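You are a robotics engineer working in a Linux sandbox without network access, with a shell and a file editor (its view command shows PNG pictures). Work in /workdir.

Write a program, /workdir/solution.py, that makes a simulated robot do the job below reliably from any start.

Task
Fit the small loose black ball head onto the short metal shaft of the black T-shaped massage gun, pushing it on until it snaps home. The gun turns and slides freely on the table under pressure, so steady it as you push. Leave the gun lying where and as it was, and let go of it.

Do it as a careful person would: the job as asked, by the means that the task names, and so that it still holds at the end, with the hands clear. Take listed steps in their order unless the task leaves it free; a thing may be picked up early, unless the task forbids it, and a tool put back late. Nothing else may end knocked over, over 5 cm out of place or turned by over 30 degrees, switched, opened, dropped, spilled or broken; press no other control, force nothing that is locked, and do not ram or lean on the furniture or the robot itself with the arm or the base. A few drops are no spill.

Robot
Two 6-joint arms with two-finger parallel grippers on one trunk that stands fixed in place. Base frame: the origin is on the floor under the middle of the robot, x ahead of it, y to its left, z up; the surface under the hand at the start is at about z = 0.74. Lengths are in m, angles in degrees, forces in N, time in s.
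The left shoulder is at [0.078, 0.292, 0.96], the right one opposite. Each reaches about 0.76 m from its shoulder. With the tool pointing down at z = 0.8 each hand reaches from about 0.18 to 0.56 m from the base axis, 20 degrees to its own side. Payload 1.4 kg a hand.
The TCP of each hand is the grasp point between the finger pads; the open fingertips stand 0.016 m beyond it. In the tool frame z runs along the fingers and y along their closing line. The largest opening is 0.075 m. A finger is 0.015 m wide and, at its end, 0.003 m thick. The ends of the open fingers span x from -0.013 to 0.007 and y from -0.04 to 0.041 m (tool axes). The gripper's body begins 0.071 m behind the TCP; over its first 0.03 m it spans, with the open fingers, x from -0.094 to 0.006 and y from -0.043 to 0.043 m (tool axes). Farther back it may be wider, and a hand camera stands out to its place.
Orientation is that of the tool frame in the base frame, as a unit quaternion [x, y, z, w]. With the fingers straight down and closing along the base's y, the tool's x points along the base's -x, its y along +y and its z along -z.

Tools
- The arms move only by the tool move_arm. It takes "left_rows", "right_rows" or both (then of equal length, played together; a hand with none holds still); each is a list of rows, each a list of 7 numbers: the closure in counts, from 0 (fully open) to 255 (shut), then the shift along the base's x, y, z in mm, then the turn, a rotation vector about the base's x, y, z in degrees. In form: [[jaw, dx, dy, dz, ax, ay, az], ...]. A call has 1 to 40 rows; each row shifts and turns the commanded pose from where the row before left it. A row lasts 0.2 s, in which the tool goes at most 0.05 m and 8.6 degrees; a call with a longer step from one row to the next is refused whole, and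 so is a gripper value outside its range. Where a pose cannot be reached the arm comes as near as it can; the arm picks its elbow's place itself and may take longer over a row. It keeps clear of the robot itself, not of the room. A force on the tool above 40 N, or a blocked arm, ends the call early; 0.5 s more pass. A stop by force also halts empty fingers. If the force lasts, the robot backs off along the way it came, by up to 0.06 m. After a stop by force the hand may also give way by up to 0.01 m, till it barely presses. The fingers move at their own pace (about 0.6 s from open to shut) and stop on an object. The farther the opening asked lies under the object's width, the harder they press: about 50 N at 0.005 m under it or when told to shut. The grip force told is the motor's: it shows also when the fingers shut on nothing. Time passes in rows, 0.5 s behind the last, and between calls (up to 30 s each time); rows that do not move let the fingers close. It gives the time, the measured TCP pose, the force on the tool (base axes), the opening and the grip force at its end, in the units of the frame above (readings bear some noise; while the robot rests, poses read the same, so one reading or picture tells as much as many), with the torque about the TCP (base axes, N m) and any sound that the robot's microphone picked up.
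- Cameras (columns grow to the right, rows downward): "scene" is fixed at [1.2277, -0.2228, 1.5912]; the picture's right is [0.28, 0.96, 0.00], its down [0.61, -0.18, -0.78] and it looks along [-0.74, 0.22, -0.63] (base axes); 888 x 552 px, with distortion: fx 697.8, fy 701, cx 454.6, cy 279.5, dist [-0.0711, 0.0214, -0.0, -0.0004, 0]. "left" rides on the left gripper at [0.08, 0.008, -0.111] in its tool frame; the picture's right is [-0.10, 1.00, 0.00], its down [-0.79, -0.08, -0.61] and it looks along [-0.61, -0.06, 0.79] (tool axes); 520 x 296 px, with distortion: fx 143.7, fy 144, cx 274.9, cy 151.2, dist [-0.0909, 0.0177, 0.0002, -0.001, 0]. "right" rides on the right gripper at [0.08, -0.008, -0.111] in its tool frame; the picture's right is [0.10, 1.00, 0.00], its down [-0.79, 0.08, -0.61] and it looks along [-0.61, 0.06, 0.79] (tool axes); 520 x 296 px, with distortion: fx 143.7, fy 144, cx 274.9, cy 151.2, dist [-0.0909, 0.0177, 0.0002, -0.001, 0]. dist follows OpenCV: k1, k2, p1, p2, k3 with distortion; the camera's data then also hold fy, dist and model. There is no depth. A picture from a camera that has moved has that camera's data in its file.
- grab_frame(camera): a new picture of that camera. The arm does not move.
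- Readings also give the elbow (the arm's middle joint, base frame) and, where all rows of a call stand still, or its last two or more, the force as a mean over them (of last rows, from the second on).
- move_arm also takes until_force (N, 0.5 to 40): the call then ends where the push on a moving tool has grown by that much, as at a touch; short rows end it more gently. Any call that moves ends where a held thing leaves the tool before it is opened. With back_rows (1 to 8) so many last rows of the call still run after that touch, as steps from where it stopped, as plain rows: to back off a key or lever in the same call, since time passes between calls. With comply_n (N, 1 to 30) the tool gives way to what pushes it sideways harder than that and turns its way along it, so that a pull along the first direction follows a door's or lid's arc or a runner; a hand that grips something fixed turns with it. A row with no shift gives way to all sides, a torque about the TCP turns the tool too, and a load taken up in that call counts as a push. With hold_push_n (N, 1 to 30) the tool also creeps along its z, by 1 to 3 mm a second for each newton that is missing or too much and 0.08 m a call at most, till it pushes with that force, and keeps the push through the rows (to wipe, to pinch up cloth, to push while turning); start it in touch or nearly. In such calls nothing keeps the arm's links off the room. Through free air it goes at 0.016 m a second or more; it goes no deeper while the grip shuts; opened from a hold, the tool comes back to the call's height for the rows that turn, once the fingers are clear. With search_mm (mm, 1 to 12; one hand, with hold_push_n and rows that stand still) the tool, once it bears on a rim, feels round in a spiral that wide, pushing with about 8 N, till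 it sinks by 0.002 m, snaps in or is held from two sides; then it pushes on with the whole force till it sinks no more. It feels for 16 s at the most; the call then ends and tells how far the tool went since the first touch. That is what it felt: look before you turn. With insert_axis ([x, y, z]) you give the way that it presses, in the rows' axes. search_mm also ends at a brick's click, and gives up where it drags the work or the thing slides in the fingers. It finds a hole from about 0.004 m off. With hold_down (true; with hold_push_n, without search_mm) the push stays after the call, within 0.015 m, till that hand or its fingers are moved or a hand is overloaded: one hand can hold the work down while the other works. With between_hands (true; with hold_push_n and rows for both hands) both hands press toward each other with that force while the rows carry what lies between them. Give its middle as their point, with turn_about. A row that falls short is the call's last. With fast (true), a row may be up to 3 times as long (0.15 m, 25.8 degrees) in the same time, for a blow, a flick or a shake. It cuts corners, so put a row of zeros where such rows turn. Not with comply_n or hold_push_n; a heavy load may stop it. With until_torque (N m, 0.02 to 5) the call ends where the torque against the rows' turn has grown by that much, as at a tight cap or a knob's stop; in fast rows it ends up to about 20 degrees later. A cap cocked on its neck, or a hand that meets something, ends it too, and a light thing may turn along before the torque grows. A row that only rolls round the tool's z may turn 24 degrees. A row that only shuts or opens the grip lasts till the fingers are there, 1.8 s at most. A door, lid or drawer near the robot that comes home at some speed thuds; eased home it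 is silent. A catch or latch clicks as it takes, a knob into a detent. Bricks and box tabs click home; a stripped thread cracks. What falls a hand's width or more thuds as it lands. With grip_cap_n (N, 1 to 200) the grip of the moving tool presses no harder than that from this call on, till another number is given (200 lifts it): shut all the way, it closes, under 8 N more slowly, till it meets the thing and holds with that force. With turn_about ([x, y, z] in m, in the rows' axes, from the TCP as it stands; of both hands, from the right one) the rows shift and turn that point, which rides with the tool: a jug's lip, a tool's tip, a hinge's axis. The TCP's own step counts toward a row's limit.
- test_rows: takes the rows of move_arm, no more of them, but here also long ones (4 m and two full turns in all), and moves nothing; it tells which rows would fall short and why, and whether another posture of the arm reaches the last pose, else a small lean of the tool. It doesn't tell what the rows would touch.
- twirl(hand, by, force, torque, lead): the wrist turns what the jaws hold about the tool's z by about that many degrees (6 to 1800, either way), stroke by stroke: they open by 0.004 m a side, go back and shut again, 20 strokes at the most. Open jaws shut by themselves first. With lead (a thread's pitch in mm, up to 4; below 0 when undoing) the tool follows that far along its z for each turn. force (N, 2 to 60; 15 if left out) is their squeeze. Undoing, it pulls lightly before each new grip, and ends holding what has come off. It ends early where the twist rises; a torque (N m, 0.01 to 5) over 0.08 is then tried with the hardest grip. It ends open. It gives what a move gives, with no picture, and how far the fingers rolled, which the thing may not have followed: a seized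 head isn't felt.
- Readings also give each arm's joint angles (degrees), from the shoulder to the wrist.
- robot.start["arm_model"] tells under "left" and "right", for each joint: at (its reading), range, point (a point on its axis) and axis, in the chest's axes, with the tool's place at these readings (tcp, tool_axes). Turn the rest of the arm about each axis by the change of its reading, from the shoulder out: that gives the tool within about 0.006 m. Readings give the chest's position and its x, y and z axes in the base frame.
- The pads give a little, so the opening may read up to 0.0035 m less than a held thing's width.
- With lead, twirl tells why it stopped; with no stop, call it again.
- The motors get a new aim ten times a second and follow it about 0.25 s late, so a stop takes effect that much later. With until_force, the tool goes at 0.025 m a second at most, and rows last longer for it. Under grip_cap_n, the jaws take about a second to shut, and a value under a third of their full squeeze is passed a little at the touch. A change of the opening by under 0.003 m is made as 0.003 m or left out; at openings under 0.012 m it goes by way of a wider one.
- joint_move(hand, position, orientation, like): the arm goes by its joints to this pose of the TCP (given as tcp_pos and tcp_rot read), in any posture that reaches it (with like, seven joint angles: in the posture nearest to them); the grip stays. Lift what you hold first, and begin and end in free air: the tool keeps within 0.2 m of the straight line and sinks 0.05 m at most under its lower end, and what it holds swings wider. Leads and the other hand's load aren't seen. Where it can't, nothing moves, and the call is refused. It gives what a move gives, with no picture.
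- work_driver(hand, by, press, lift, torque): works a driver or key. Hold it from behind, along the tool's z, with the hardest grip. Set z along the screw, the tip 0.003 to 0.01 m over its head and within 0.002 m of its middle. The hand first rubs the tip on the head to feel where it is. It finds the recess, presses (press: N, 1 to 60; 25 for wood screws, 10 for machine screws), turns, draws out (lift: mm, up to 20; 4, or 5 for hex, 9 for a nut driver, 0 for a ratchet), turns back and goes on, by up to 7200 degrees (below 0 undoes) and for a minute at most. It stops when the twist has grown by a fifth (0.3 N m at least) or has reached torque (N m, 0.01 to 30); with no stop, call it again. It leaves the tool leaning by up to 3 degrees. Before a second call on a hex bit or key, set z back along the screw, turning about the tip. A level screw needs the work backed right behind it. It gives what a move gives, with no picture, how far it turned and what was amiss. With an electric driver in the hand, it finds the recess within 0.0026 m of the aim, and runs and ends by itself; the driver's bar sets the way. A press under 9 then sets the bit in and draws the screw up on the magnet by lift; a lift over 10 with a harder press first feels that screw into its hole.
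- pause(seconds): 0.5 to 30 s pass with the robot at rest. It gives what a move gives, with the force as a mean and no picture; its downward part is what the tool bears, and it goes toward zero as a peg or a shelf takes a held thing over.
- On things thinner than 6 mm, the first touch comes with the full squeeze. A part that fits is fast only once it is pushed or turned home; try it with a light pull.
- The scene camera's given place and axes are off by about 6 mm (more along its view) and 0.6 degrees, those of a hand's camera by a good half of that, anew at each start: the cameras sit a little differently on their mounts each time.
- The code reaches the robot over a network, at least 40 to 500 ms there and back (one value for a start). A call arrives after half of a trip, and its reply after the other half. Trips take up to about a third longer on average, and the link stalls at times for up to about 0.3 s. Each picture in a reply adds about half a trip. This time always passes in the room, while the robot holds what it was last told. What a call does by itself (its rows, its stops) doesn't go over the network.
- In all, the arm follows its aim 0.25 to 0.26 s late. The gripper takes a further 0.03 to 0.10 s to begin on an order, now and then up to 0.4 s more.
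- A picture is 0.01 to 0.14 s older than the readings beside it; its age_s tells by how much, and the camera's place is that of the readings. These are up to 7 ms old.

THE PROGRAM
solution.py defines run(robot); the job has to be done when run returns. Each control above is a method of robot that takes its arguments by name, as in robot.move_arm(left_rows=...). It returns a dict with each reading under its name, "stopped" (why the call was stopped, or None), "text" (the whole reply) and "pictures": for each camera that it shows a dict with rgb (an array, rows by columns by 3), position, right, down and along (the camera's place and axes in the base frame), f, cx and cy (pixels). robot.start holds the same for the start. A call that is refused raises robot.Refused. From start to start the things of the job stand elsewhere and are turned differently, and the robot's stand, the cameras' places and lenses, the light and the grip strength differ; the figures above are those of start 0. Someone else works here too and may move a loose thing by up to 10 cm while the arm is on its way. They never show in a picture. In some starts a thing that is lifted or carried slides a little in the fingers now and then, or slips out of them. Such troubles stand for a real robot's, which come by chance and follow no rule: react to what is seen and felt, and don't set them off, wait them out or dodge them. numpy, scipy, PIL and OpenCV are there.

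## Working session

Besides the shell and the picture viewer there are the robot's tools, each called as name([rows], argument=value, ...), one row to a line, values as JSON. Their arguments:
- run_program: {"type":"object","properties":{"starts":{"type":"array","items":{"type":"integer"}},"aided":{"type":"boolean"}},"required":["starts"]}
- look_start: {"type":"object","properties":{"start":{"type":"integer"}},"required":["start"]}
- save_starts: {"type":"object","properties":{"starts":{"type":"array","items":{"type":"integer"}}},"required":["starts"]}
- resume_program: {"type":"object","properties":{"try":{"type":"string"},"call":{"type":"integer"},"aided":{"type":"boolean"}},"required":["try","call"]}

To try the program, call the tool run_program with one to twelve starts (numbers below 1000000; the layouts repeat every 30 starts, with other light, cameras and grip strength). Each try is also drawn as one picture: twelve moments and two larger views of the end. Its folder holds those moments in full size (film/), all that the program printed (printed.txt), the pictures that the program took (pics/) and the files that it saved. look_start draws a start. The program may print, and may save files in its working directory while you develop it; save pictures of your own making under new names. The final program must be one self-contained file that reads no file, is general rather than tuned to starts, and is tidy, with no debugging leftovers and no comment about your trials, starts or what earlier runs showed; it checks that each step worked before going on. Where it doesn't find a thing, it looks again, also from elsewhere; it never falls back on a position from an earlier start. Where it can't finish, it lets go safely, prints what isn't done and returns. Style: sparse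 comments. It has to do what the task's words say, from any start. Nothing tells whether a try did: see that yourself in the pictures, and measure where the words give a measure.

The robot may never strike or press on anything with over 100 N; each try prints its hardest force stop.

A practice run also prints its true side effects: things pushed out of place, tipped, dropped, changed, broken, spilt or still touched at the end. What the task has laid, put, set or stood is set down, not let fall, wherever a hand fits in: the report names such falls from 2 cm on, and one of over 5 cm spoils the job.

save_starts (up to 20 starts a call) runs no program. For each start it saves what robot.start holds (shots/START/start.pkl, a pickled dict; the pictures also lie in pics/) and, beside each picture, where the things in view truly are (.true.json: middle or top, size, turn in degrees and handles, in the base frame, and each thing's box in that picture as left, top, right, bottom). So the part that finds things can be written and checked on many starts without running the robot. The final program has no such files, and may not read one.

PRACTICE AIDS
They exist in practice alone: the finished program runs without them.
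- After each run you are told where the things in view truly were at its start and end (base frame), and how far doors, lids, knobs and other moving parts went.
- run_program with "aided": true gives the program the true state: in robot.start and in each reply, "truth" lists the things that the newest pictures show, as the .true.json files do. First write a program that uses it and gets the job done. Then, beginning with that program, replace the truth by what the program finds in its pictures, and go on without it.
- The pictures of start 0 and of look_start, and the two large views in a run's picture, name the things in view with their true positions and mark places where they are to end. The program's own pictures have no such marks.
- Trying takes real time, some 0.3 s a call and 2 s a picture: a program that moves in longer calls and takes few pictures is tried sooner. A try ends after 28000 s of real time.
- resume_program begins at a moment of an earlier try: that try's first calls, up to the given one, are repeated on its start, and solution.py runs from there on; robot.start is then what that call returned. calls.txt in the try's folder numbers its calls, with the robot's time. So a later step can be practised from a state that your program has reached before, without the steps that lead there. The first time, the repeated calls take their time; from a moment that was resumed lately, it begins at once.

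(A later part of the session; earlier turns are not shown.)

```bash
cd /workdir; cat dev/p3.py; cat dev/shim.py; cat dev/sum.py
```

```text
# ---------------------------------------------------------------- doing

SHUT = 255
# Small corrections spare the shoulder, whose friction is the greatest.
NIMBLE = np.array([1, 0, 1, 1, 1, 0.2])
TOUCH, PUSH, PULL = 3.0, 12.0, 4.0


class Job:
    def __init__(self, robot):
        self.robot = robot
        self.tracker = Tracker(robot.start)
        self.aim = {hand: self.tracker.joints(hand) for hand in HANDS}
        self.jaw = {hand: 0 for hand in HANDS}
        self.planner = self.plan = self.held_axes = None

    def move(self, paths, step=0.03, still=0):
        """Play paths of joint postures, one for each hand named; False if the robot cut them short."""
        corners = {hand: np.vstack([self.aim[hand], path]) for hand, path in paths.items()}
        rows = {hand: [] for hand in paths}
        for leg in range(len(next(iter(corners.values()))) - 1):
            rough = [strides(hand, np.linspace(*path[leg:leg + 2], 11)) for hand, path in corners.items()]
            count = int(max(10 * max(size(steps[:, :3]).max() / 1000 / step, size(steps[:, 3:]).max() / 7) for steps in rough)) + 1
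            for hand, path in corners.items():
                rows[hand] += strides(hand, np.linspace(*path[leg:leg + 2], count + 1)).tolist()
        rows = {hand + "_rows": [[self.jaw[hand], *row] for row in steps + [[0] * 6] * still] for hand, steps in rows.items()}
        for first in range(0, len(next(iter(rows.values()))), 40):
            reply = self.robot.move_arm(**{name: steps[first:first + 40] for name, steps in rows.items()})
            self.tracker.follow(reply)
            short = [hand for hand in paths if reply["stopped"] or any(key.startswith(hand + " hand out of reach") for key in reply)]
            if short:
                self.aim.update({hand: self.tracker.joints(hand) if hand in short else corners[hand][-1] for hand in paths})
                return False
        self.aim.update({hand: path[-1] for hand, path in corners.items()})
        return True

    def set_jaw(self, hand, jaw):
        self.jaw[hand] = jaw
        self.move({hand: self.aim[hand]})

    def look(self, *cameras):
        """The best that any of these cameras can tell of the gun and of the ball."""
        reports = [self.tracker.see(camera, self.robot.grab_frame(camera=camera)["pictures"][camera]) for camera in cameras]
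        return {thing: max((report[thing] for report in reports), key=("hidden", "missing", "seen").index) for thing in LOOSE}

    def miss(self, hand, point, target, axes):
        """How far a point of the tool is from its target, and by what angle the tool is off."""
        position, now = self.tracker.frame(hand)
        return target - position - now @ point, size(rotvec(axes @ now.T))

    def within(self, hand, point, target, axes, slack):
        """`slack` holds the tolerated offsets as rows, at right angles to one another."""
        offset, angle = self.miss(hand, point, target, axes)
        return size(slack @ offset / dot(slack, slack)) < 1 and angle < 3.5 * DEG

    def steer(self, hand, point, target, axes, slack, tries=8):
        """Bring a point of the tool to a target, correcting by the readings for sag and friction."""
        for _ in range(tries):
            if self.within(hand, point, target, axes, slack):
                return
            offset, angle = self.miss(hand, point, target, axes)
            joints = self.tracker.joints(hand)
            if size(offset) > 0.007 or angle > 3.5 * DEG:
                step = inverse(hand, *self.tracker.as_read(hand, target - axes @ point, axes)) - joints
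            else:
                step = 0.85 * NIMBLE * (np.linalg.pinv(jacobian(hand, joints) * NIMBLE) @ offset)
            if not np.isfinite(step).all() or not self.move({hand: self.aim[hand] + step}, 0.012):
                raise Trouble(f"the {hand} hand could not get where it had to be")

    def travel(self, hand, position, axes, above):
        """Go to a place `above` a tool pose."""
        target, goal = (inverse(hand, position + offset, axes) for offset in (0, above))
        other = self.tracker.joints(OTHER[hand])
        if "gun" in self.tracker.gripped:
            moves = [(hand, self.planner.way(hand, self.aim[hand], goal, other)[1])]
        else:
            moves = self.planner.passage(hand, self.aim[hand], goal, target, other)
        for arm, path in moves:
            if path is None or not self.move({arm: path[1:]}, 0.02 if arm == self.tracker.carrier else 0.035, 1):
                raise Trouble(f"the {arm} arm did not get through")

    def shift(self, hand, offset):
        position, axes = forward(hand, self.aim[hand])
        for share in (1, 0.7, 0.4):
            joints = inverse(hand, position + share * offset, axes)
            if joint_margin(joints) > 0:
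                return self.move({hand: joints}, 0.015)

    def survey(self):
        pictures = self.robot.start["pictures"]
        for hand in HANDS:
            self.tracker.calibrate(hand, pictures[hand])
        for camera in ("scene", *HANDS):
            self.tracker.see(camera, pictures[camera])
        self.planner = Planner(self.tracker, self.tracker.clutter(pictures))

    def close_in(self, hand, thing, point, grasp, slack):
        """Lower an open hand around a loose thing, looking on the way; False if something was moved meanwhile."""
        places = self.places()
        target, axes = grasp()
        self.travel(hand, target - axes @ point, axes, HOVER * UP)
        for height, wide in ((HOVER, 8), (0.03, 4), (0, 1)):
            for again in range(8):
                if again or height < HOVER:
                    self.steer(hand, point, target + height * UP, axes, wide * slack[:, None] * axes.T)
                report = self.look(hand)
                if report[thing] != "seen" or size(self.places() - places).max() > 0.015:
                    self.shift(hand, (HOVER - height) * UP)
                    return False
                target, axes = grasp()
                if self.within(hand, point, target + height * UP, axes, 1.3 * wide * slack[:, None] * axes.T):
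                    break
        return True

    def places(self):
        """Where the things that lie loose are."""
        gun = self.tracker.placed("gun", np.array([SEAT, BARREL[0], HANDLE[1]]), self.tracker.state)
        return gun if self.tracker.carrier else np.vstack([gun, self.tracker.frame("ball")[0]])

    def on_gun(self, point, axes):
        origin, gun = self.tracker.frame("gun")
        return origin + gun @ point, gun @ axes

    def locate(self, thing):
        for cameras in (["scene"], HANDS):
            if self.look(*cameras)[thing] == "seen":
                return
        raise Trouble(f"the {thing} is nowhere to be seen")

    def fetch_ball(self):
        for again in range(6):
            if again:
                self.locate("ball")
            self.plan = self.planner.plan()
            hand = self.plan["carrier"]
            if self.close_in(hand, "ball", BALL_IN_TOOL, lambda: (self.tracker.frame("ball")[0], self.plan["pick"]),
                             np.array([0.002, 0.0006, 0.002])):
                self.held_axes = self.tracker.frame(hand)[1]
                self.set_jaw(hand, SHUT)
                self.tracker.take_ball(hand)
                self.shift(hand, HOVER * UP)
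                self.check_ball()
                return self.look(hand)
        raise Trouble("the ball could not be picked up")

    def check_ball(self):
        if not 0.02 < self.tracker.gap[self.tracker.carrier] < 0.033:
            raise Trouble("the ball is not in the fingers")

    def hold_gun(self):
        hand = OTHER[self.tracker.carrier]
        for again in range(6):
            if again:
                self.locate("gun")
            self.plan = self.planner.plan([self.tracker.carrier], self.held_axes)
            position, axes = self.plan["hold"]
            if self.close_in(hand, "gun", GUN_IN_TOOL, lambda: self.on_gun(position + axes @ GUN_IN_TOOL, axes),
                             np.array([0.0025, 0.0015, 0.0025])):
                self.set_jaw(hand, SHUT)
                self.tracker.gripped.add("gun")
                self.tracker.loosen(GUN, [0.0015, 0.0015, 0.0005, 0.005, 0.01, 0.03])
                if not 0.03 < self.tracker.gap[hand] < 0.047:
                    raise Trouble("the gun is not in the fingers")
                return self.look(hand)
        raise Trouble("the gun could not be gripped")

    def bring_ball(self, offset, slack, cameras):
        """Steer the ball to an offset from its seat until the cameras agree that it is there."""
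        hand = self.tracker.carrier
        for _ in range(4):
            limits = np.array(slack)[:, None] * self.tracker.frame("gun")[1].T
            self.steer(hand, self.tracker.state[BALL], *self.on_gun(SEAT + offset, self.plan["fit"]), limits)
            self.check_ball()
            self.look(*cameras)
            if self.within(hand, self.tracker.state[BALL], *self.on_gun(SEAT + offset, self.plan["fit"]), 1.4 * limits):
                return

    def press(self, rest, force):
        """Press the ball toward the gun, or pull it away, while the holder bears against it and down."""
        carrier, along = self.tracker.carrier, self.tracker.frame("gun")[1][:, 0]
        loads = {carrier: -force * along, OTHER[carrier]: 0.5 * force * along - 0.7 * abs(force) * UP}
        self.move({hand: rest[hand] + jacobian(hand, self.tracker.joints(hand)).T @ load / STIFFNESS for hand, load in loads.items()}, 0.006, 1)
        for hand in HANDS:
            self.tracker.loosen(POSE_ERROR[hand], [0.0005] * 3 + [0.003] * 3)
        self.tracker.loosen(GUN, [0.001, 0.001, 0.0003, 0.003, 0.005, 0.01])
        self.check_ball()

    def fit_ball(self):
        hand, everyone = self.tracker.carrier, (*HANDS, "scene")
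        target, axes = self.on_gun(SEAT, self.plan["fit"])
        self.travel(hand, target - axes @ BALL_IN_TOOL, axes, self.tracker.frame("gun")[1] @ APPROACH)
        self.check_ball()
        self.look(*everyone)
        self.bring_ball([0.02, 0, 0.022], [0.005] * 3, [hand])
        self.bring_ball([0.016, 0, 0.002], [0.003] * 3, everyone)
        for y, z in ((0, 0), (0, 0), (0, 2), (0, -2), (2, 0), (-2, 0)):
            aside = np.array([0, y, z]) / 1000
            self.bring_ball(aside + [0.004, 0, 0], [0.002, 0.0009, 0.0009], everyone)
            self.steer(hand, self.tracker.state[BALL], *self.on_gun(SEAT + aside + [0.0005, 0, 0], self.plan["fit"]), 0.0015 * np.eye(3), 3)
            rest = dict(self.aim)
            self.press(rest, TOUCH)
            self.look(*HANDS)
            off = self.tracker.ball_on_gun() - SEAT
            if size(off[1:]) < 0.004:
                self.press(rest, PUSH)
                self.press(rest, 0)
            self.press(rest, -PULL)
            self.look(*HANDS)
            fast = size(self.tracker.ball_on_gun() - SEAT) < 0.0045
            if fast:
                return self.press(rest, 0)
            self.move({OTHER[hand]: rest[OTHER[hand]]}, 0.006)
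        raise Trouble("the ball did not snap home")

    def let_go(self):
        hand = self.tracker.carrier
        self.set_jaw(hand, int(SHUT * (1 - LOOSE_GAP / OPEN)))
        self.tracker.free_ball(self.tracker.frame("ball")[0], [0.002] * 3)
        self.shift(hand, self.tracker.frame("gun")[1] @ APPROACH)
        self.look(*HANDS)
        self.set_jaw(OTHER[hand], 0)
        self.tracker.gripped.discard("gun")
        self.shift(OTHER[hand], HOVER * UP)
        self.look(*HANDS, "scene")


def strides(hand, joints):
    """The shifts (mm) and turns (degrees) from each posture to the next."""
    positions, axes = forward(hand, joints)
    return np.c_[1000 * np.diff(positions, axis=0), rotvec(axes[1:] @ np.swapaxes(axes[:-1], 1, 2)) / DEG]


def run(robot):
    job = Job(robot)
    try:
        job.survey()
        job.fetch_ball()
        job.hold_gun()
        job.fit_ball()
        job.let_go()
    except Trouble as trouble:
        print(f"Not done: {trouble}.")
import sys,pickle,time,traceback,os,copy,numpy as np
import sol
from sol import *
np.set_printoptions(precision=1,suppress=True,linewidth=250,sign=' ')
LOG=open('log.txt','w',buffering=1); EV=[]; S={'n':0,'clock':0,'truth':{},'depth':0}
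def log(*a): print(*a,file=LOG)
def desc(R):
    hd=(np.degrees(np.arctan2(-R[0,1],R[1,1]))+180)%360
    return f'{hd:.0f}/{np.degrees(np.arcsin(-R[2,0])):.0f}/{np.degrees(np.arcsin(R[2,1])):.0f}'
def truth_of(T):
    g,b=T.get('massage gun'),T.get('ball head')
    if not g or not b: return None
    G=turn(g['yaw']*DEG); t=np.array(g['centre'])+G@[.046,.047,.001]
    return t,G,np.array(b['centre']),b['tilt'],g['tilt']
def line(k,T):
    t=truth_of(T); o=f'est{k.ball_on_gun()*1000}'
    if t:
        f=k.frame('gun'); o+=f' true{(t[2]-t[0])@t[1]*1000} tilt{t[3]}/{t[4]} dg{(f[0]-t[0])*1000}{np.degrees(rotvec(f[1]@t[1].T))[2]:.1f} db{(k.frame("ball")[0]-t[2])*1000}'
    return o
class Proxy:
    Refused=Exception
    def __init__(s,r): s.r=r; s.start=r.start; s.Refused=r.Refused; s.note(r.start)
    def note(s,r):
        for t in r.get('truth') or []: S['truth'][t['name']]=t
        S['clock']=r.get('clock',S['clock'])
    def __getattr__(s,n):
        def f(**k):
            r=getattr(s.r,n)(**k); S['n']+=1; s.note(r)
            if n!='grab_frame':
                ex={a:v for a,v in r.items() if not a.startswith(('left_tcp','right_tcp','chest')) and not a.endswith(('_force','mean force','_torque','_gap','joint angles','_elbow',"tool's z of")) and a not in('text','clock','truth','pictures') and v}
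                hs=[h for h in HANDS if h+'_rows' in k or k.get('hand')==h]; t=truth_of(S['truth'])
                log(f"  {S['n']:3d} {S['clock']:5.1f} {n[:4]}",*[f"{h[0]}{len(k.get(h+'_rows',[]))} p{np.array(r[h+'_tcp_pos'])*1000} F{np.array(r.get(h+'_mean force',r[h+'_wrist_force']))} g{r[h+'_finger_gap']*1000:.1f}" for h in hs],f'true{(t[2]-t[0])@t[1]*1000} t{t[3]}' if t else '',('!!',ex) if ex else '')
            return r
        return f
def record(name):
    f=getattr(Tracker,name)
    def g(s,*a):
        top=S['depth']==0; S['depth']+=1
        try: r=f(s,*a)
        finally: S['depth']-=1
        if top:
            if name=='follow': a=({k:v for k,v in a[0].items() if k not in('pictures','text')},)
            EV.append((name,a,dict(S['truth']),S['n'],set(s.gripped)))
            if name=='see':
                l=getattr(s,'last',(0,{},[])); log(f"L {S['n']:3d} {a[0][:5]:5s} {r['gun'][0]}{r['ball'][0]} c{l[0]:.0f}",' '.join(f'{t[0]}{v[0]*100:.0f}/{v[1]*100:.0f}' for t,v in l[1].items()),l[2] or '',line(s,S['truth']))
        return r
    setattr(Tracker,name,g)
for n in('follow','see','calibrate','take_ball','free_ball','loosen','reset'): record(n)
def announce(name):
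    f=getattr(Job,name)
    def g(s,*a,**k):
        log('#',name,*[np.round(np.array(x)*1000,1) if isinstance(x,(list,np.ndarray)) and np.ndim(x)==1 and not isinstance(x[0],str) else x for x in a if not callable(x) and not isinstance(x,dict) and np.ndim(x)<2])
        try: return f(s,*a,**k)
        except Trouble as e: log('## trouble in',name,e); raise
    setattr(Job,name,g)
for n in 'fetch_ball hold_gun fit_ball let_go bring_ball press locate close_in put_down back_off slide_gun'.split():
    if hasattr(Job,n): announce(n)
_plan=Planner.plan
def plan(s,*a,**k):
    t0=time.time(); p=_plan(s,*a,**k); log(f"# plan {p['cost']:.2f} carrier {p['carrier']} hold {p['hold'][0][:2]*1000} {desc(p['hold'][1])} fit {desc(p['fit'])} pick {desc(p['pick'])} ap{p.get('apart',0)*1000:.0f} {p.get('tag','')} {time.time()-t0:.1f}s"); return p
Planner.plan=plan
def run(robot):
    try: sol.run(Proxy(robot))
    except Exception: traceback.print_exc(file=LOG); print(traceback.format_exc()[-400:])
    finally:
        log('END',S['n'],S['clock'],truth_of(S['truth']) and ((lambda t:((t[2]-t[0])@t[1]*1000,t[3]))(truth_of(S['truth']))))
        pickle.dump((robot.start,EV),open('events.pkl','wb'))
import sys,glob,re,numpy as np,os
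def vec(s,key):
    m=re.search(key+r'\[([^\]]*)\]',s); return np.array(m.group(1).split(),float) if m else None
np.set_printoptions(precision=1,suppress=True)
for pat in sys.argv[1:]:
  for d in sorted(glob.glob(f'/workdir/runs/{pat}*'),key=lambda d:(d.split('_')[0],int(d.split('start')[-1]))):
    if not os.path.exists(d+'/log.txt'): continue
    L=open(d+'/log.txt').read().split('\n'); plans=[l for l in L if l.startswith('# plan')]
    o=os.path.basename(d)+' '+(re.sub(r'\s+',' ',plans[-1][7:]).replace('carrier ','').split(' pick')[0] if plans else '')+f' np{len(plans)}'
    i=[k for k,l in enumerate(L) if l.startswith('# bring_ball [ 4.') or l.startswith('# bring_ball [4.')]
    if i:
        l=[l for l in L[:i[0]] if l.startswith('L')][-1]
        if vec(l,'true') is not None: o+=f" err{vec(l,'est')-vec(l,'true')} "+re.search(r'tilt\S*',l).group(0)
    o+=f" tries{len(i)} {[l for l in L if l.startswith('END')][0].replace('array','') if any(l.startswith('END') for l in L) else 'NOEND'}"
    print(re.sub(r' +',' ',o))
    for l in L:
        if l.startswith('##') or '!!' in l or 'Error' in l: print('     ',l[:14],l[l.find('!!'):][:230] if '!!' in l else l[14:200])
```

```bash
cd /workdir; sed -i "s/and a not in('text','clock','truth','pictures') and v/and a not in('text','clock','truth','pictures') and 'stops so far' not in a and v/" dev/shim.py; ls runs | tail -12; cat runs/031*start8/log.txt | cut -c1-230 | head -60; cat dev/t2.py
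```

```text
027_start61
028_start61
029_start61
030_start15
031_start0
031_start1
031_start18
031_start22
031_start26
031_start4
031_start7
031_start8
L   0 scene ss c2 g98/100 b100/100 ['gun', 'ball'] est[ 155.  -137.5   -3.2] true[ 154.1 -136.7   -6. ] tilt0/1 dg[ 8.7  6.7  0.1]-0.6 db[ 6.7  8.1 -0. ]
L   0 left  ss c8 g75/82 b100/100 l100/100 ['gun', 'ball'] est[ 155.2 -137.6   -3.2] true[ 154.1 -136.7   -6. ] tilt0/1 dg[ 3.8 -0.3  0.1]-0.5 db[ 1.8  0.5 -0. ]
L   0 right ss c13 g33/33 b100/100 r100/100 ['gun', 'ball'] est[ 155.3 -137.8   -3.3] true[ 154.1 -136.7   -6. ] tilt0/1 dg[ 2.1  1.5  0.2]-0.7 db[-0.5  3.  -0. ]
# fetch_ball
# plan 2.98 carrier right hold [-61.7 -73.7] 260/40/-12 fit 0/45/0 pick 250/45/0 ap34  0.1s
# close_in right ball [-1.  0.  6.] [ 2.   0.6  2. ]
    1   6.7 move r15 p[420.7 -61.3 823.3] F[-1.2  0.2  2.2] g74.9 true[ 154.1 -136.7   -6. ] t0 
L   2 right ms c12 g23/70 b100/100 r62/66 ['gun', 'ball'] est[ 155.3 -137.8   -3.4] true[ 154.1 -136.7   -6. ] tilt0/1 dg[ 1.8  3.2  0.2]-0.7 db[-0.8  4.7 -0. ]
    3   8.1 move r1 p[414.1 -57.7 821.7] F[ 3.7  1.8 -1.2] g74.9 true[ 154.1 -136.7   -6. ] t0 
L   4 right ss c15 g65/70 b100/100 r59/59  est[ 154.7 -137.6   -3.3] true[ 154.1 -136.7   -6. ] tilt0/1 dg[ 0.8  3.4  0.1]-0.7 db[-1.4  5.3  0. ]
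    5   9.6 move r2 p[418.3 -56.  813. ] F[ 0.7  0.2  2.1] g74.9 true[ 154.1 -136.7   -6. ] t0 
    6  10.6 move r1 p[415.5 -56.3 801.3] F[ 2.   0.9  2.4] g74.9 true[ 154.1 -136.7   -6. ] t0 
L   7 right ss c23 g55/58 b100/100 r61/61  est[ 154.4 -137.4   -3.3] true[ 154.1 -136.7   -6. ] tilt0/1 dg[-0.2  3.9 -0. ]-0.7 db[-1.9  5.9  0. ]
    8  12.4 move r3 p[412.9 -53.  775.5] F[ 0.6  0.1  2.2] g74.9 true[ 154.1 -136.7   -6. ] t0 
    9  13.3 move r1 p[413.8 -54.5 773.9] F[ 0.6 -0.7  1.7] g74.9 true[ 154.1 -136.7   -6. ] t0 
L  10 right ss c1 g36/46 b100/100 r88/88  est[ 154.3 -137.3   -3.3] true[ 154.1 -136.7   -6. ] tilt0/1 dg[-0.4  4.2 -0.1]-0.6 db[-2.1  6.2  0. ]
   11  15.0 move r1 p[413.7 -54.5 773.7] F[ 0.8 -0.8  1.4] g24.8 true[ 154.1 -136.7   -6. ] t1 
   12  16.8 move r5 p[405.6 -59.4 822.8] F[ 3.2  0.9 -3.2] g24.8 true[ 160.8 -143.9   42. ] t1 
L  13 right ss c3 g70/75 b38/46  est[ 160.4 -143.6   45.4] true[ 160.8 -143.9   42. ] tilt1/1 dg[-0.2  4.3 -0.1]-0.6 db[-1.5  6.7  0.9]
# hold_gun
# plan 2.83 carrier right hold [-61.7 -73.7] 260/40/-12 fit 4/44/-0 pick 250/44/-0 ap35  0.0s
# close_in left gun [ 0.  0.  6.] [ 2.5  1.5  2.5]
   14  19.9 move l10 p[ 551.6  128.1  830.8] F[-2.   0.1  0.9] g74.9 true[ 160.8 -143.9   42. ] t1 
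L  15 left  sm c14 g71/96 b6/54 l77/100  est[ 161.9 -147.3   44.7] true[ 160.8 -143.9   42. ] tilt1/1 dg[ 1.3  2.7 -0. ]-0.3 db[-3.4  4.1  0.2]
   16  21.5 move l1 p[ 552.4  122.7  820.9] F[-7.4  2.   1.1] g74.9 true[ 160.8 -143.9   42. ] t1 
L  17 left  sm c24 g73/93 b4/44 l73/100 ['gun'] est[ 162.  -146.9   44.7] true[ 160.8 -143.9   42. ] tilt1/1 dg[ 1.2  2.1  0. ]-0.4 db[-3.4  3.6  0.4]
   18  23.3 move l3 p[ 554.4  114.9  797.1] F[ 0.9 -0.1  1.6] g74.9 true[ 160.8 -143.9   42. ] t1 
L  19 left  sm c9 g61/89 b8/38 l50/77 ['gun'] est[ 162.  -147.4   44.6] true[ 160.8 -143.9   42. ] tilt1/1 dg[ 1.1  1.9  0.1]-0.4 db[-3.9  3.6  0.4]
   20  25.1 move l3 p[ 551.2  116.1  763.3] F[-2.4  1.3  4.4] g74.9 true[ 160.8 -143.9   42. ] t1 
L  21 left  ms c15 b19/29 l52/64  est[ 161.8 -147.1   44.7] true[ 160.8 -143.9   42. ] tilt1/1 dg[ 1.6  1.6  0.2]-0.4 db[-3.3  3.6  0.3]
   22  27.4 move l5 p[ 544.5  119.1  805. ] F[ 1.1 -0.6 -2.1] g74.9 true[ 160.8 -143.9   42. ] t1 
# locate gun
L  23 scene ss c1 g84/89 b27/27  est[ 161.8 -146.6   44.5] true[ 160.8 -143.9   42. ] tilt1/1 dg[ 1.4  1.7  0.2]-0.5 db[-3.1  3.8 -0.1]
# plan 2.83 carrier right hold [-61.7 -73.7] 260/40/-12 fit 4/44/-0 pick 250/44/-0 ap35  0.0s
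# close_in left gun [ 0.  0.  6.] [ 2.5  1.5  2.5]
   24  29.0 move l2 p[ 548.4  126.8  813.8] F[-0.2 -0.1 -2.7] g74.9 true[ 160.8 -143.9   42. ] t1 
L  25 left  ss c7 g60/89 b23/44 l66/93 ['gun'] est[ 161.6 -145.8   44.9] true[ 160.8 -143.9   42. ] tilt1/1 dg[ 1.3  1.7  0.2]-0.6 db[-2.8  4.1  0.1]
   26  30.6 move l2 p[ 554.3  118.9  823.5] F[ 6.  -0.6 -2.4] g74.9 true[ 160.8 -143.9   43. ] t1 
L  27 left  ss c17 g73/98 b35/42 l70/100  est[ 161.5 -144.9   45.4] true[ 160.8 -143.9   43. ] tilt1/1 dg[ 0.8  1.   0.2]-0.9 db[-2.9  4.1 -0.8]
   28  32.6 move l3 p[ 558.5  114.4  806.8] F[ 4.6 -1.2  1.3] g74.9 true[ 160.8 -143.9   43. ] t1 
   29  33.7 move l2 p[ 554.2  116.3  792.8] F[-2.4  1.5  1.2] g74.9 true[ 160.8 -143.9   43. ] t1 
L  30 left  ss c3 g55/89 b27/35 l46/75  est[ 161.3 -144.1   45.8] true[ 160.8 -143.9   43. ] tilt1/1 dg[ 0.6  0.8  0.2]-1.0 db[-2.4  4.  -0.4]
   31  35.5 move l3 p[ 553.3  117.1  763.6] F[-0.6 -0.5  2.3] g74.9 true[ 160.8 -143.9   43. ] t1 
   32  36.4 move l1 p[ 552.8  115.7  763.4] F[ 3.   0.9  3. ] g74.9 true[ 159.9 -144.3   43. ] t1 
L  33 left  ms c1 b17/25 l52/66  est[ 161.4 -144.1   45.9] true[ 159.9 -144.3   43. ] tilt1/1 dg[ 0.5  0.8  0.2]-1.0 db[-2.5  2.9 -0.3]
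   34  38.6 move l5 p[ 544.9  118.5  803.9] F[ 0.5  0.  -2.8] g74.9 true[ 159.9 -144.3   43. ] t1 
# locate gun
L  35 scene ss c1 g86/88 b25/25  est[ 160.9 -144.4   46.1] true[ 159.9 -144.3   43. ] tilt1/1 dg[ 0.7  0.8  0.1]-0.9 db[-2.3  3.2 -0.2]
# plan 2.83 carrier right hold [-61.7 -73.7] 260/40/-12 fit 4/44/-0 pick 250/44/-0 ap35  0.0s
# close_in left gun [ 0.  0.  6.] [ 2.5  1.5  2.5]
   36  40.2 move l2 p[ 548.   125.8  815.7] F[ 3.6 -1.1 -1.2] g74.9 true[ 159.9 -144.3   43. ] t1 
L  37 left  ss c7 g65/89 b31/44 l61/91 ['gun'] est[ 160.9 -143.7   46.4] true[ 159.9 -144.3   43. ] tilt1/1 dg[ 0.7  1.   0.1]-1.0 db[-2.   3.7  0. ]
   38  41.6 move l1 p[ 553.   120.4  819.9] F[ 5.5 -0.8 -3.3] g74.9 true[ 159.9 -144.3   43. ] t1 
L  39 left  ss c24 g71/92 b31/40 l70/98  est[ 160.9 -143.2   46.6] true[ 159.9 -144.3   43. ] tilt1/1 dg[ 0.3  0.2  0.1]-1.3 db[-2.3  3.6  0.1]
   40  43.3 move l3 p[ 560.3  113.8  808.7] F[-0.8  0.9  1.9] g74.9 true[ 159.9 -144.3   43. ] t1 
   41  44.5 move l2 p[ 552.5  115.3  793.1] F[-0.6  0.   2. ] g74.9 true[ 159.9 -144.3   43. ] t1 
L  42 left  ss c1 g57/89 b31/42 l50/77 ['gun'] est[ 160.7 -143.    46.8] true[ 159.9 -144.3   43. ] tilt1/1 dg[ 0.1  0.2  0. ]-1.3 db[-2.3  3.7  0.3]
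   43  46.3 move l3 p[ 548.1  118.2  762.9] F[-7.8  2.3  7.4] g74.9 true[ 159.9 -144.3   43. ] t1 
   44  47.2 move l1 p[ 548.1  116.5  762.6] F[-3.9  2.5  9.2] g74.9 true[ 159.9 -144.3   44. ] t1 
   45  48.3 move l1 p[ 548.4  115.7  761.8] F[-1.8  1.6 10.5] g74.9 true[ 159.9 -144.3   44. ] t1 
import sys,pickle,json,time; sys.path.insert(0,'dev')
import p1; exec(open('dev/p1.py').read()+open('dev/p2.py').read())
np.set_printoptions(precision=1,suppress=True,linewidth=200)
def desc(R):
    hd=np.degrees(np.arctan2(-R[0,1],R[1,1])) ; hd=(hd+180)%360
    return f'{hd:3.0f}/{np.degrees(np.arcsin(-R[2,0])):3.0f}/{np.degrees(np.arcsin(R[2,1])):3.0f}'
if __name__=='__main__':
  ims=[]
  for s in map(int,sys.argv[1:]) if sys.argv[1:] else range(30):
    k,cl,T=pickle.load(open(f'dev/trk{s}.pkl','rb')); P=Planner(k,cl); t0=time.time()
    im=cv2.cvtColor(np.clip(255-cl*1200,0,255).astype(np.uint8),8)
    for n,t in T.items(): cv2.circle(im,(int((t['centre'][1]+.55)*100),int((t['centre'][0]-.1)*100)),1,(0,0,255) if 'gun' in n or 'ball' in n else (255,0,0),-1)
    ims.append(cv2.resize(im,None,fx=2,fy=2,interpolation=0))
    try:
        p=P.plan(); c=p['carrier']; h=OTHER[c]
        o=f"{s:2d} yaw{T['massage gun']['yaw']:5.0f} {p['cost']:.2f} {c[0]} hold {p['hold'][0][:2]*1000} {desc(p['hold'][1])} fit {desc(p['fit'])} pick {desc(p['pick'])} ap{p['apart']*1000:.0f}"
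        q={x:k.joints(x) for x in HANDS}; t,G=k.frame('gun')
        for hand,pos,R,ab in((c,k.frame('ball')[0]-p['pick']@BALL_IN_TOOL,p['pick'],HOVER*UP),(h,t+G@p['hold'][0],G@p['hold'][1],HOVER*UP),(c,t+G@(SEAT-p['fit']@BALL_IN_TOOL),G@p['fit'],G@APPROACH)):
            tg=inverse(hand,pos,R); last=hand==c and R is not p['pick']
            ms=P.passage(hand,q[hand],inverse(hand,pos+ab,R),tg,q[OTHER[hand]]) if not last else [(hand,P.way(hand,q[hand],inverse(hand,pos+ab,R),q[h])[1])]
            o+=' |'
            for a,path in ms:
                if path is None: o+=' NOWAY'; continue
                o+=f" {a[0]}{len(path)}:{size(np.diff(forward(a,path)[0],axis=0)).sum()*100:.0f}/{separation(P.spheres(OTHER[a],q[OTHER[a]]),P.spheres(a,np.vstack([np.linspace(u,v,20) for u,v in zip(path,path[1:])]))).min()*1000:.0f}"; q[a]=path[-1]
            k.gap[hand]=.028 if hand==c else .04
            if hand==h: q[h]=tg
        print(o,f'{time.time()-t0:.0f}s')
    except Trouble as e: print(s,e,o)
  if len(ims)==30: cv2.imwrite('dev/v.png',np.vstack([np.hstack(ims[i:i+6]) for i in range(0,30,6)]))
```

```bash
cd /workdir; grep -v "^L" runs/031*start4/log.txt | cut -c1-200 | sed -e "s/!! {'stops so far[^}]*}//" | tail -75; ls runs/031*start4; head -5 runs/031*start4/calls.txt
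```

```text
   67  64.3 move r1 p[ 296.4  148.4  764.3] F[-4.3 -5.3  1.5] g27.6 true[26.6  9.7 -4. ] t4 
   68  65.5 move r2 p[ 295.5  149.   765.3] F[-4.2 -7.2  1.7] g27.6 true[26.6  9.7 -3. ] t9 
# press 3.0
   69  67.2 move l5 p[ 395.2  214.9  761.8] F[ 0.3  1.1  4.8] g42.4 r5 p[ 297.8  148.9  766.1] F[-4.2 -4.   0.4] g27.6 true[25.7 10.2 -2. ] t9 
# press 12.0
   72  71.4 move l13 p[ 395.9  215.4  760.8] F[ 6.2  4.3  9.2] g42.4 r13 p[ 302.9  149.5  767.4] F[-10.   -9.    1.1] g27.6 true[25.7 10.2 -2. ] t10 
# press 0
   73  75.3 move l16 p[ 397.3  216.4  762.1] F[ 3.4  1.2  2.9] g42.1 r16 p[ 299.   149.7  765.2] F[-1.7 -2.8  0.8] g27.6 true[25.7 10.2 -2. ] t10 
# press -4.0
   74  77.3 move l6 p[ 398.7  218.1  761.3] F[-4.  -0.1  5.2] g42.1 r6 p[ 289.2  150.   761.7] F[ 0.7 -0.7  1.2] g27.6 true[32.2  7.5 -6. ] t9 
   77  79.4 move l3 p[ 397.5  216.4  762.3] F[ 0.3  1.4  0.7] g42.1 true[32.2  7.5 -6. ] t9 
# bring_ball [ 4.  0.  0.] [ 2.   0.9  0.9] ('left', 'right', 'scene')
   78  80.6 move r2 p[ 293.   150.8  762.2] F[-1.1  0.   1.3] g27.6 true[29.8  5.4 -6. ] t2 
   79  81.5 move r1 p[ 297.4  150.3  764. ] F[ 0.5  3.2 -2.6] g27.6 true[26.9  8.3 -5. ] t2 
   80  82.7 move r2 p[ 297.7  149.2  768.1] F[-0.8 -0.4 -1.7] g27.6 true[27.4  9.2 -1. ] t6 
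   81  83.8 move r2 p[ 297.7  149.9  766.4] F[ 3.4  3.8 -3.4] g27.6 true[25.7 10.2 -2. ] t1 
   82  84.7 move r1 p[ 297.7  149.7  766.5] F[-0.2 -0.3 -2.5] g27.6 true[26.6  9.7 -2. ] t1 
   83  85.7 move r1 p[ 297.   150.2  766.7] F[ 0.3 -0.9 -3.2] g27.6 true[26.6  9.7 -2. ] t1 
   84  86.6 move r1 p[ 297.1  150.2  766.7] F[-1.3 -1.6 -2.2] g27.6 true[26.6  9.7 -2. ] t1 
   85  87.6 move r1 p[ 298.   150.   767.1] F[-0.5 -0.5 -3.6] g27.6 true[26.6  9.7 -2. ] t1 
   89  89.8 move r1 p[ 296.9  150.7  766. ] F[-0.2 -2.4  0.9] g27.6 true[26.6  9.7 -2. ] t5 
   90  91.9 move r7 p[ 300.9  135.4  803.6] F[ 3.1  4.8 -3.6] g27.6 true[ 30.9  18.8  35. ] t26 
   91  93.9 move r6 p[ 300.2  153.1  778.2] F[-2.5 -7.1  4.4] g27.6 true[ 22.6  10.9  11. ] t4 
# press 3.0
   92  95.6 move l5 p[ 397.3  217.8  761.6] F[-0.4  3.1  4.7] g42.1 r5 p[ 303.   152.1  778.4] F[-3.3 -5.6  4.7] g27.6 true[ 23.5  10.4  11. ] t4 
# press -4.0
   95  99.5 move l11 p[ 399.3  218.8  761. ] F[-1.3  0.8  5.7] g42.1 r11 p[ 284.   143.9  761.6] F[ 1.9  0.3  1.1] g27.6 true[41.  10.4 -6. ] t1 
   98 101.6 move l3 p[ 397.7  217.7  762. ] F[ 2.5  2.3  3.3] g42.1 true[41.  10.4 -6. ] t1 
# bring_ball [ 4.  0.  2.] [ 2.   0.9  0.9] ('left', 'right', 'scene')
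   99 102.8 move r2 p[ 292.2  146.5  764.5] F[-0.4 -0.6  1.1] g27.6 true[33.1 12.8 -3. ] t2 
  100 103.7 move r1 p[ 296.3  147.5  765.7] F[-2.  -3.   1.6] g27.6 true[29.5 12.6 -2. ] t3 
  101 104.7 move r1 p[ 295.9  147.5  765.9] F[-2.4 -2.9 -0.3] g27.6 true[30.7 10.7 -2. ] t2 
  102 105.7 move r1 p[ 298.2  150.6  768.7] F[-2.7 -2.5  1. ] g27.6 true[ 27.4   9.2   1. ] t3 
  103 106.7 move r1 p[ 299.2  148.3  768.1] F[-2.7 -2.5  0.5] g27.6 true[ 27.6  11.4   0. ] t2 
  104 107.6 move r1 p[ 298.8  149.4  768.5] F[-1.  -1.7  2. ] g27.6 true[ 26.8  11.9   1. ] t2 
  105 108.6 move r1 p[ 297.7  149.5  767.9] F[ 0.4  1.2 -0.5] g27.6 true[ 27.6  11.4   0. ] t2 
  109 110.8 move r1 p[ 296.9  144.7  765.2] F[-1.8 -3.5  1.7] g27.6 true[30.5 14.3 -3. ] t1 
  110 111.7 move r1 p[ 302.   147.3  767.5] F[-1.1 -1.7  1.7] g27.6 true[ 23.5  16.2   0. ] t3 
  111 112.7 move r1 p[ 295.1  147.   766.3] F[-3.6 -5.3  1.2] g27.6 true[31.2 11.6 -2. ] t1 
  112 113.6 move r1 p[ 302.   146.9  767. ] F[ 2.3  2.1  1.5] g27.6 true[24.  17.1 -1. ] t3 
  113 114.6 move r1 p[ 294.7  146.5  766.5] F[-4.2 -3.9  0.8] g27.6 true[31.2 11.6 -2. ] t1 
  114 115.7 move r1 p[ 302.4  147.   767.5] F[ 1.  -0.2 -0.3] g27.6 true[ 23.2  17.6   0. ] t3 
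  115 116.7 move r1 p[ 294.3  146.2  765.8] F[-1.3 -0.9 -0.9] g27.6 true[32.6 11.9 -3. ] t0 
  116 117.8 move r1 p[ 303.7  147.7  769.2] F[ 1.4  0.3 -3.1] g27.6 true[ 21.8  17.3   1. ] t3 
  120 120.0 move r1 p[ 301.   149.   768.5] F[ 2.   3.5 -2.2] g27.6 true[ 23.   15.4   0. ] t4 
  121 121.0 move r1 p[ 299.4  149.5  768.1] F[ 2.2  2.8 -1.2] g27.6 true[ 24.7  14.4   0. ] t7 
  122 122.0 move r1 p[ 296.2  152.3  769. ] F[ 0.   2.6 -2.3] g27.6 true[ 27.3   7.    1. ] t4 
  123 123.1 move r1 p[ 297.4  150.7  768.1] F[ 1.7  2.9  0.9] g27.6 true[ 26.2  11.1   0. ] t6 
  124 124.1 move r1 p[ 300.6  148.9  768.6] F[-0.2  1.2 -1.7] g27.6 true[ 25.9  12.5   0. ] t4 
  125 125.0 move r1 p[ 301.7  148.4  768.2] F[ 0.9  2.  -0.3] g27.6 true[ 23.5  16.2   0. ] t4 
  126 126.0 move r1 p[ 303.   148.5  768.8] F[-1.  -4.4 -0.3] g27.6 true[ 22.6  16.8   1. ] t6 
  127 127.2 move r2 p[ 300.3  148.8  769.8] F[ 0.9  2.2 -2.8] g27.6 true[ 25.9  12.5   1. ] t3 
  131 129.4 move r1 p[ 300.7  149.2  768.5] F[-3.2 -5.9  0.7] g27.6 true[ 24.2  13.5   1. ] t3 
  132 130.5 move r2 p[ 304.4  149.4  773.4] F[ 0.3  0.5  0.6] g27.6 true[ 21.3  16.4   6. ] t13 
  133 131.6 move r2 p[ 306.8  150.3  772.2] F[-1.8 -4.2  2.6] g27.6 true[ 19.6  17.4   5. ] t6 
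  134 134.6 move r11 p[ 279.1  120.3  822.7] F[ 1.7  2.2  0.2] g27.6 true[ 58.7  24.3  57. ] t35 
  135 137.5 move r11 p[ 300.1  145.2  764.6] F[-0.9 -2.8  1.8] g27.6 true[26.4 19.2 -3. ] t4 
  136 138.5 move r1 p[ 297.5  148.9  766.7] F[-0.7 -3.8  1.1] g27.6 true[26.9 14.2 -1. ] t3 
  140 141.1 move r2 p[ 290.6  159.2  771.6] F[-1.7 -7.4  2.1] g27.6 true[28.1 -0.1  4. ] t4 
# press 3.0
  141 142.8 move l5 p[ 397.2  218.2  762. ] F[ 2.   1.8  4.4] g41.9 r5 p[ 293.6  158.6  772.3] F[-2.6 -4.1  2. ] g27.6 true[28.1 -0.1  4. ] t4 
# press 12.0
  144 147.0 move l13 p[ 396.7  217.6  760.7] F[  4.6   3.9  10.9] g41.9 r13 p[ 297.5  158.8  773.7] F[-9.1 -7.5  0.9] g27.6 true[ 27.2   0.4   4. ] t4 
# press 0
  145 151.2 move l17 p[ 398.   218.5  762.2] F[ 3.6  1.6  2.6] g41.9 r17 p[ 290.6  159.4  771.6] F[-2.4 -4.   2.1] g27.6 true[28.1 -0.1  4. ] t5 
# press -4.0
  146 153.4 move l7 p[ 399.3  219.3  760.9] F[-1.7  0.7  5. ] g41.9 r7 p[ 287.9  159.1  769.3] F[ 2.3 -0.4  1.8] g27.6 true[ 29.5   0.2   2. ] t5 
# press 0
  149 156.3 move l7 p[ 398.   218.5  762.1] F[ 3.8  2.5  2.9] g41.9 r7 p[ 290.3  159.2  769.9] F[-0.6 -1.2  1.4] g27.6 true[28.1 -0.1  2. ] t4 
# let_go
  150 157.5 move r1 p[ 290.6  159.   769.8] F[-0.5 -2.1  1.3] g50.4 true[28.1 -0.1  1. ] t1 
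  151 159.1 move r4 p[ 267.7  149.3  808.3] F[ 3.8  5.6 -2.3] g50.4 true[28.1 -0.1  1. ] t1 
  154 161.1 move l1 p[ 393.9  217.7  760. ] F[ 1.2  0.7  1.6] g74.9 true[ 28.6   0.7   1. ] t1 
  155 162.8 move l5 p[ 389.1  218.3  809.5] F[ 0.4  0.3 -2.2] g74.9 true[ 27.8   0.5   1. ] t1 
END 158 162.8 (array([ 27.8,   0.5,   1. ]), 1)
calls.txt
events.pkl
film
film.png
log.txt
pics
printed.txt
solution.py
1 5.5 s move_arm
2 5.7 s grab_frame
3 6.8 s move_arm
4 7.1 s grab_frame
5 8.6 s move_arm
```

```bash
cd /workdir; grep -H "heard" runs/03[01]*/log.txt | sed -e "s/'stops so far[^,]*,//" | cut -c1-260; echo; grep -v "^L" runs/030*start15/log.txt | cut -c1-220 | tail -32; grep -h "140 141" runs/031*start4/log.txt
```

```text
runs/031_start0/log.txt:   47  53.7 move l1 p[ 573.1  233.2  764.7] F[ 2.8 -0.4  0.5] g27.8 true[28.9  0.3 -1. ] t2 ('!!', {'heard': 'snap'})
runs/031_start1/log.txt:   49  39.0 move r1 p[432.5 -46.6 763. ] F[-0.2 -1.3  1. ] g27.9 true[31.6  0.3 -1. ] t3 ('!!', {'heard': 'snap'})
runs/031_start26/log.txt:   81  71.8 move l1 p[ 554.6  135.8  762.6] F[ 0.4 -0.5 -1.7] g27.7 true[28.1 -1.2 -2. ] t3 ('!!', {'heard': 'snap'})

# bring_ball [ 20.   0.  22.] [ 5.  5.  5.] ['right']
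   32  46.1 move r2 p[ 421.7   91.3  797. ] F[ 1.8  0.7  1.2] g24.8 true[ 50.9   1.3  23. ] t1 
# bring_ball [ 16.   0.   2.] [ 3.  3.  3.] ('left', 'right', 'scene')
   34  48.1 move r2 p[ 415.9   97.7  777.3] F[ 1.   0.   1.4] g24.8 true[ 42.3   1.3   4. ] t1 
# bring_ball [ 4.  0.  0.] [ 2.   0.9  0.9] ('left', 'right', 'scene')
   38  51.3 move r1 p[ 407.9  104.8  772.1] F[-9.9 -6.1  2.2] g26.6 true[31.9 -1.  -2. ] t0 
   39  52.4 move r1 p[ 407.5  105.1  772.7] F[-4.8 -3.9  0.7] g27.8 true[31.9 -1.  -1. ] t0 
   40  53.6 move r1 p[ 409.   106.4  776.4] F[-9.2 -3.4  2.4] g27.8 true[ 30.9   1.    3. ] t1 
   41  54.7 move r1 p[ 409.2  107.6  776.6] F[-0.2 -0.6  1.5] g27.8 true[ 30.1   1.6   3. ] t1 
   42  55.8 move r1 p[ 408.7  107.8  776.4] F[-0.3 -0.6  0.9] g27.8 true[ 30.1   1.6   2. ] t1 
   43  57.0 move r1 p[ 406.8  107.4  775.5] F[ 2.2  2.   1.2] g27.8 true[27.5 -0.3  1. ] t1 
   44  58.1 move r1 p[ 406.7  107.4  775.5] F[ 2.4  1.4  0.9] g27.8 true[27.5 -0.3  1. ] t1 
   45  59.3 move r1 p[ 407.9  106.3  775.2] F[-7.5 -3.6  1.6] g27.8 true[ 28.1   0.5   2. ] t1 
   49  62.4 move r1 p[ 409.1  105.8  774.9] F[ 1.7  0.8  1.9] g27.8 true[ 28.1   0.5   1. ] t1 
   53  65.7 move r1 p[ 409.6  105.3  775.2] F[-1.   0.6  1.3] g27.8 true[ 28.1   0.5   1. ] t1 
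   57  68.8 move r1 p[ 409.5  104.8  774.9] F[-6.7 -2.2  2.2] g27.8 true[ 28.1   0.5   1. ] t1 
# press 3.0
   61  72.4 move l4 p[ 319.2  149.2  764. ] F[-2.4  4.7  3.1] g36.6 r4 p[ 406.1  107.4  775.2] F[-7.2 -5.   2.2] g27.8 true[27.5 -0.3  2. ] t2 
# press 12.0
   64  76.4 move l9 p[ 318.6  148.   763.9] F[-3.3  5.7  9.2] g36.6 r9 p[ 403.7  111.8  776.6] F[ 7.6 -4.6  1. ] g27.8 true[ 26.7   0.3   2. ] t2 
# press 0
   65  79.5 move l11 p[ 319.3  150.3  764.4] F[-0.9  0.7 -0.1] g36.6 r11 p[ 409.3  105.8  775.2] F[ 3.8  2.2  1.4] g27.8 true[ 27.3   1.1   1. ] t2 
# press -4.0
   66  81.6 move l6 p[ 318.5  150.6  763.7] F[ 2.2 -2.4  1.9] g36.6 r6 p[ 411.   101.8  774.6] F[-2.5  3.2  1.3] g27.8 true[29.7 -0.6  2. ] t2 
# press 0
   69  85.0 move l6 p[ 319.8  148.9  764.2] F[ 0.2  1.2  0.4] g36.6 r6 p[ 409.3  103.4  775.4] F[ 0.9  2.2  1.6] g27.8 true[28.9 -0.1  2. ] t2 
# let_go
   70  86.4 move r1 p[ 410.3  102.4  773.6] F[ 0.1  0.6  1. ] g50.7 true[28.9 -0.1  1. ] t1 
   71  88.2 move r4 p[ 422.4   80.4  806.4] F[-7.5 -4.3  1.2] g50.7 true[28.9 -0.1  1. ] t1 
   74  91.0 move l1 p[ 319.9  149.   764.2] F[-0.9  1.5 -0.1] g74.7 true[28.9 -0.1  1. ] t1 
   75  92.9 move l5 p[ 317.6  151.7  820.2] F[ 0.4  0.3 -1.7] g74.7 true[28.9 -0.1  1. ] t1 
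END 78 92.9 (array([28.9, -0.1,  1. ]), 1)
  140 141.1 move r2 p[ 290.6  159.2  771.6] F[-1.7 -7.4  2.1] g27.6 true[28.1 -0.1  4. ] t4 
```

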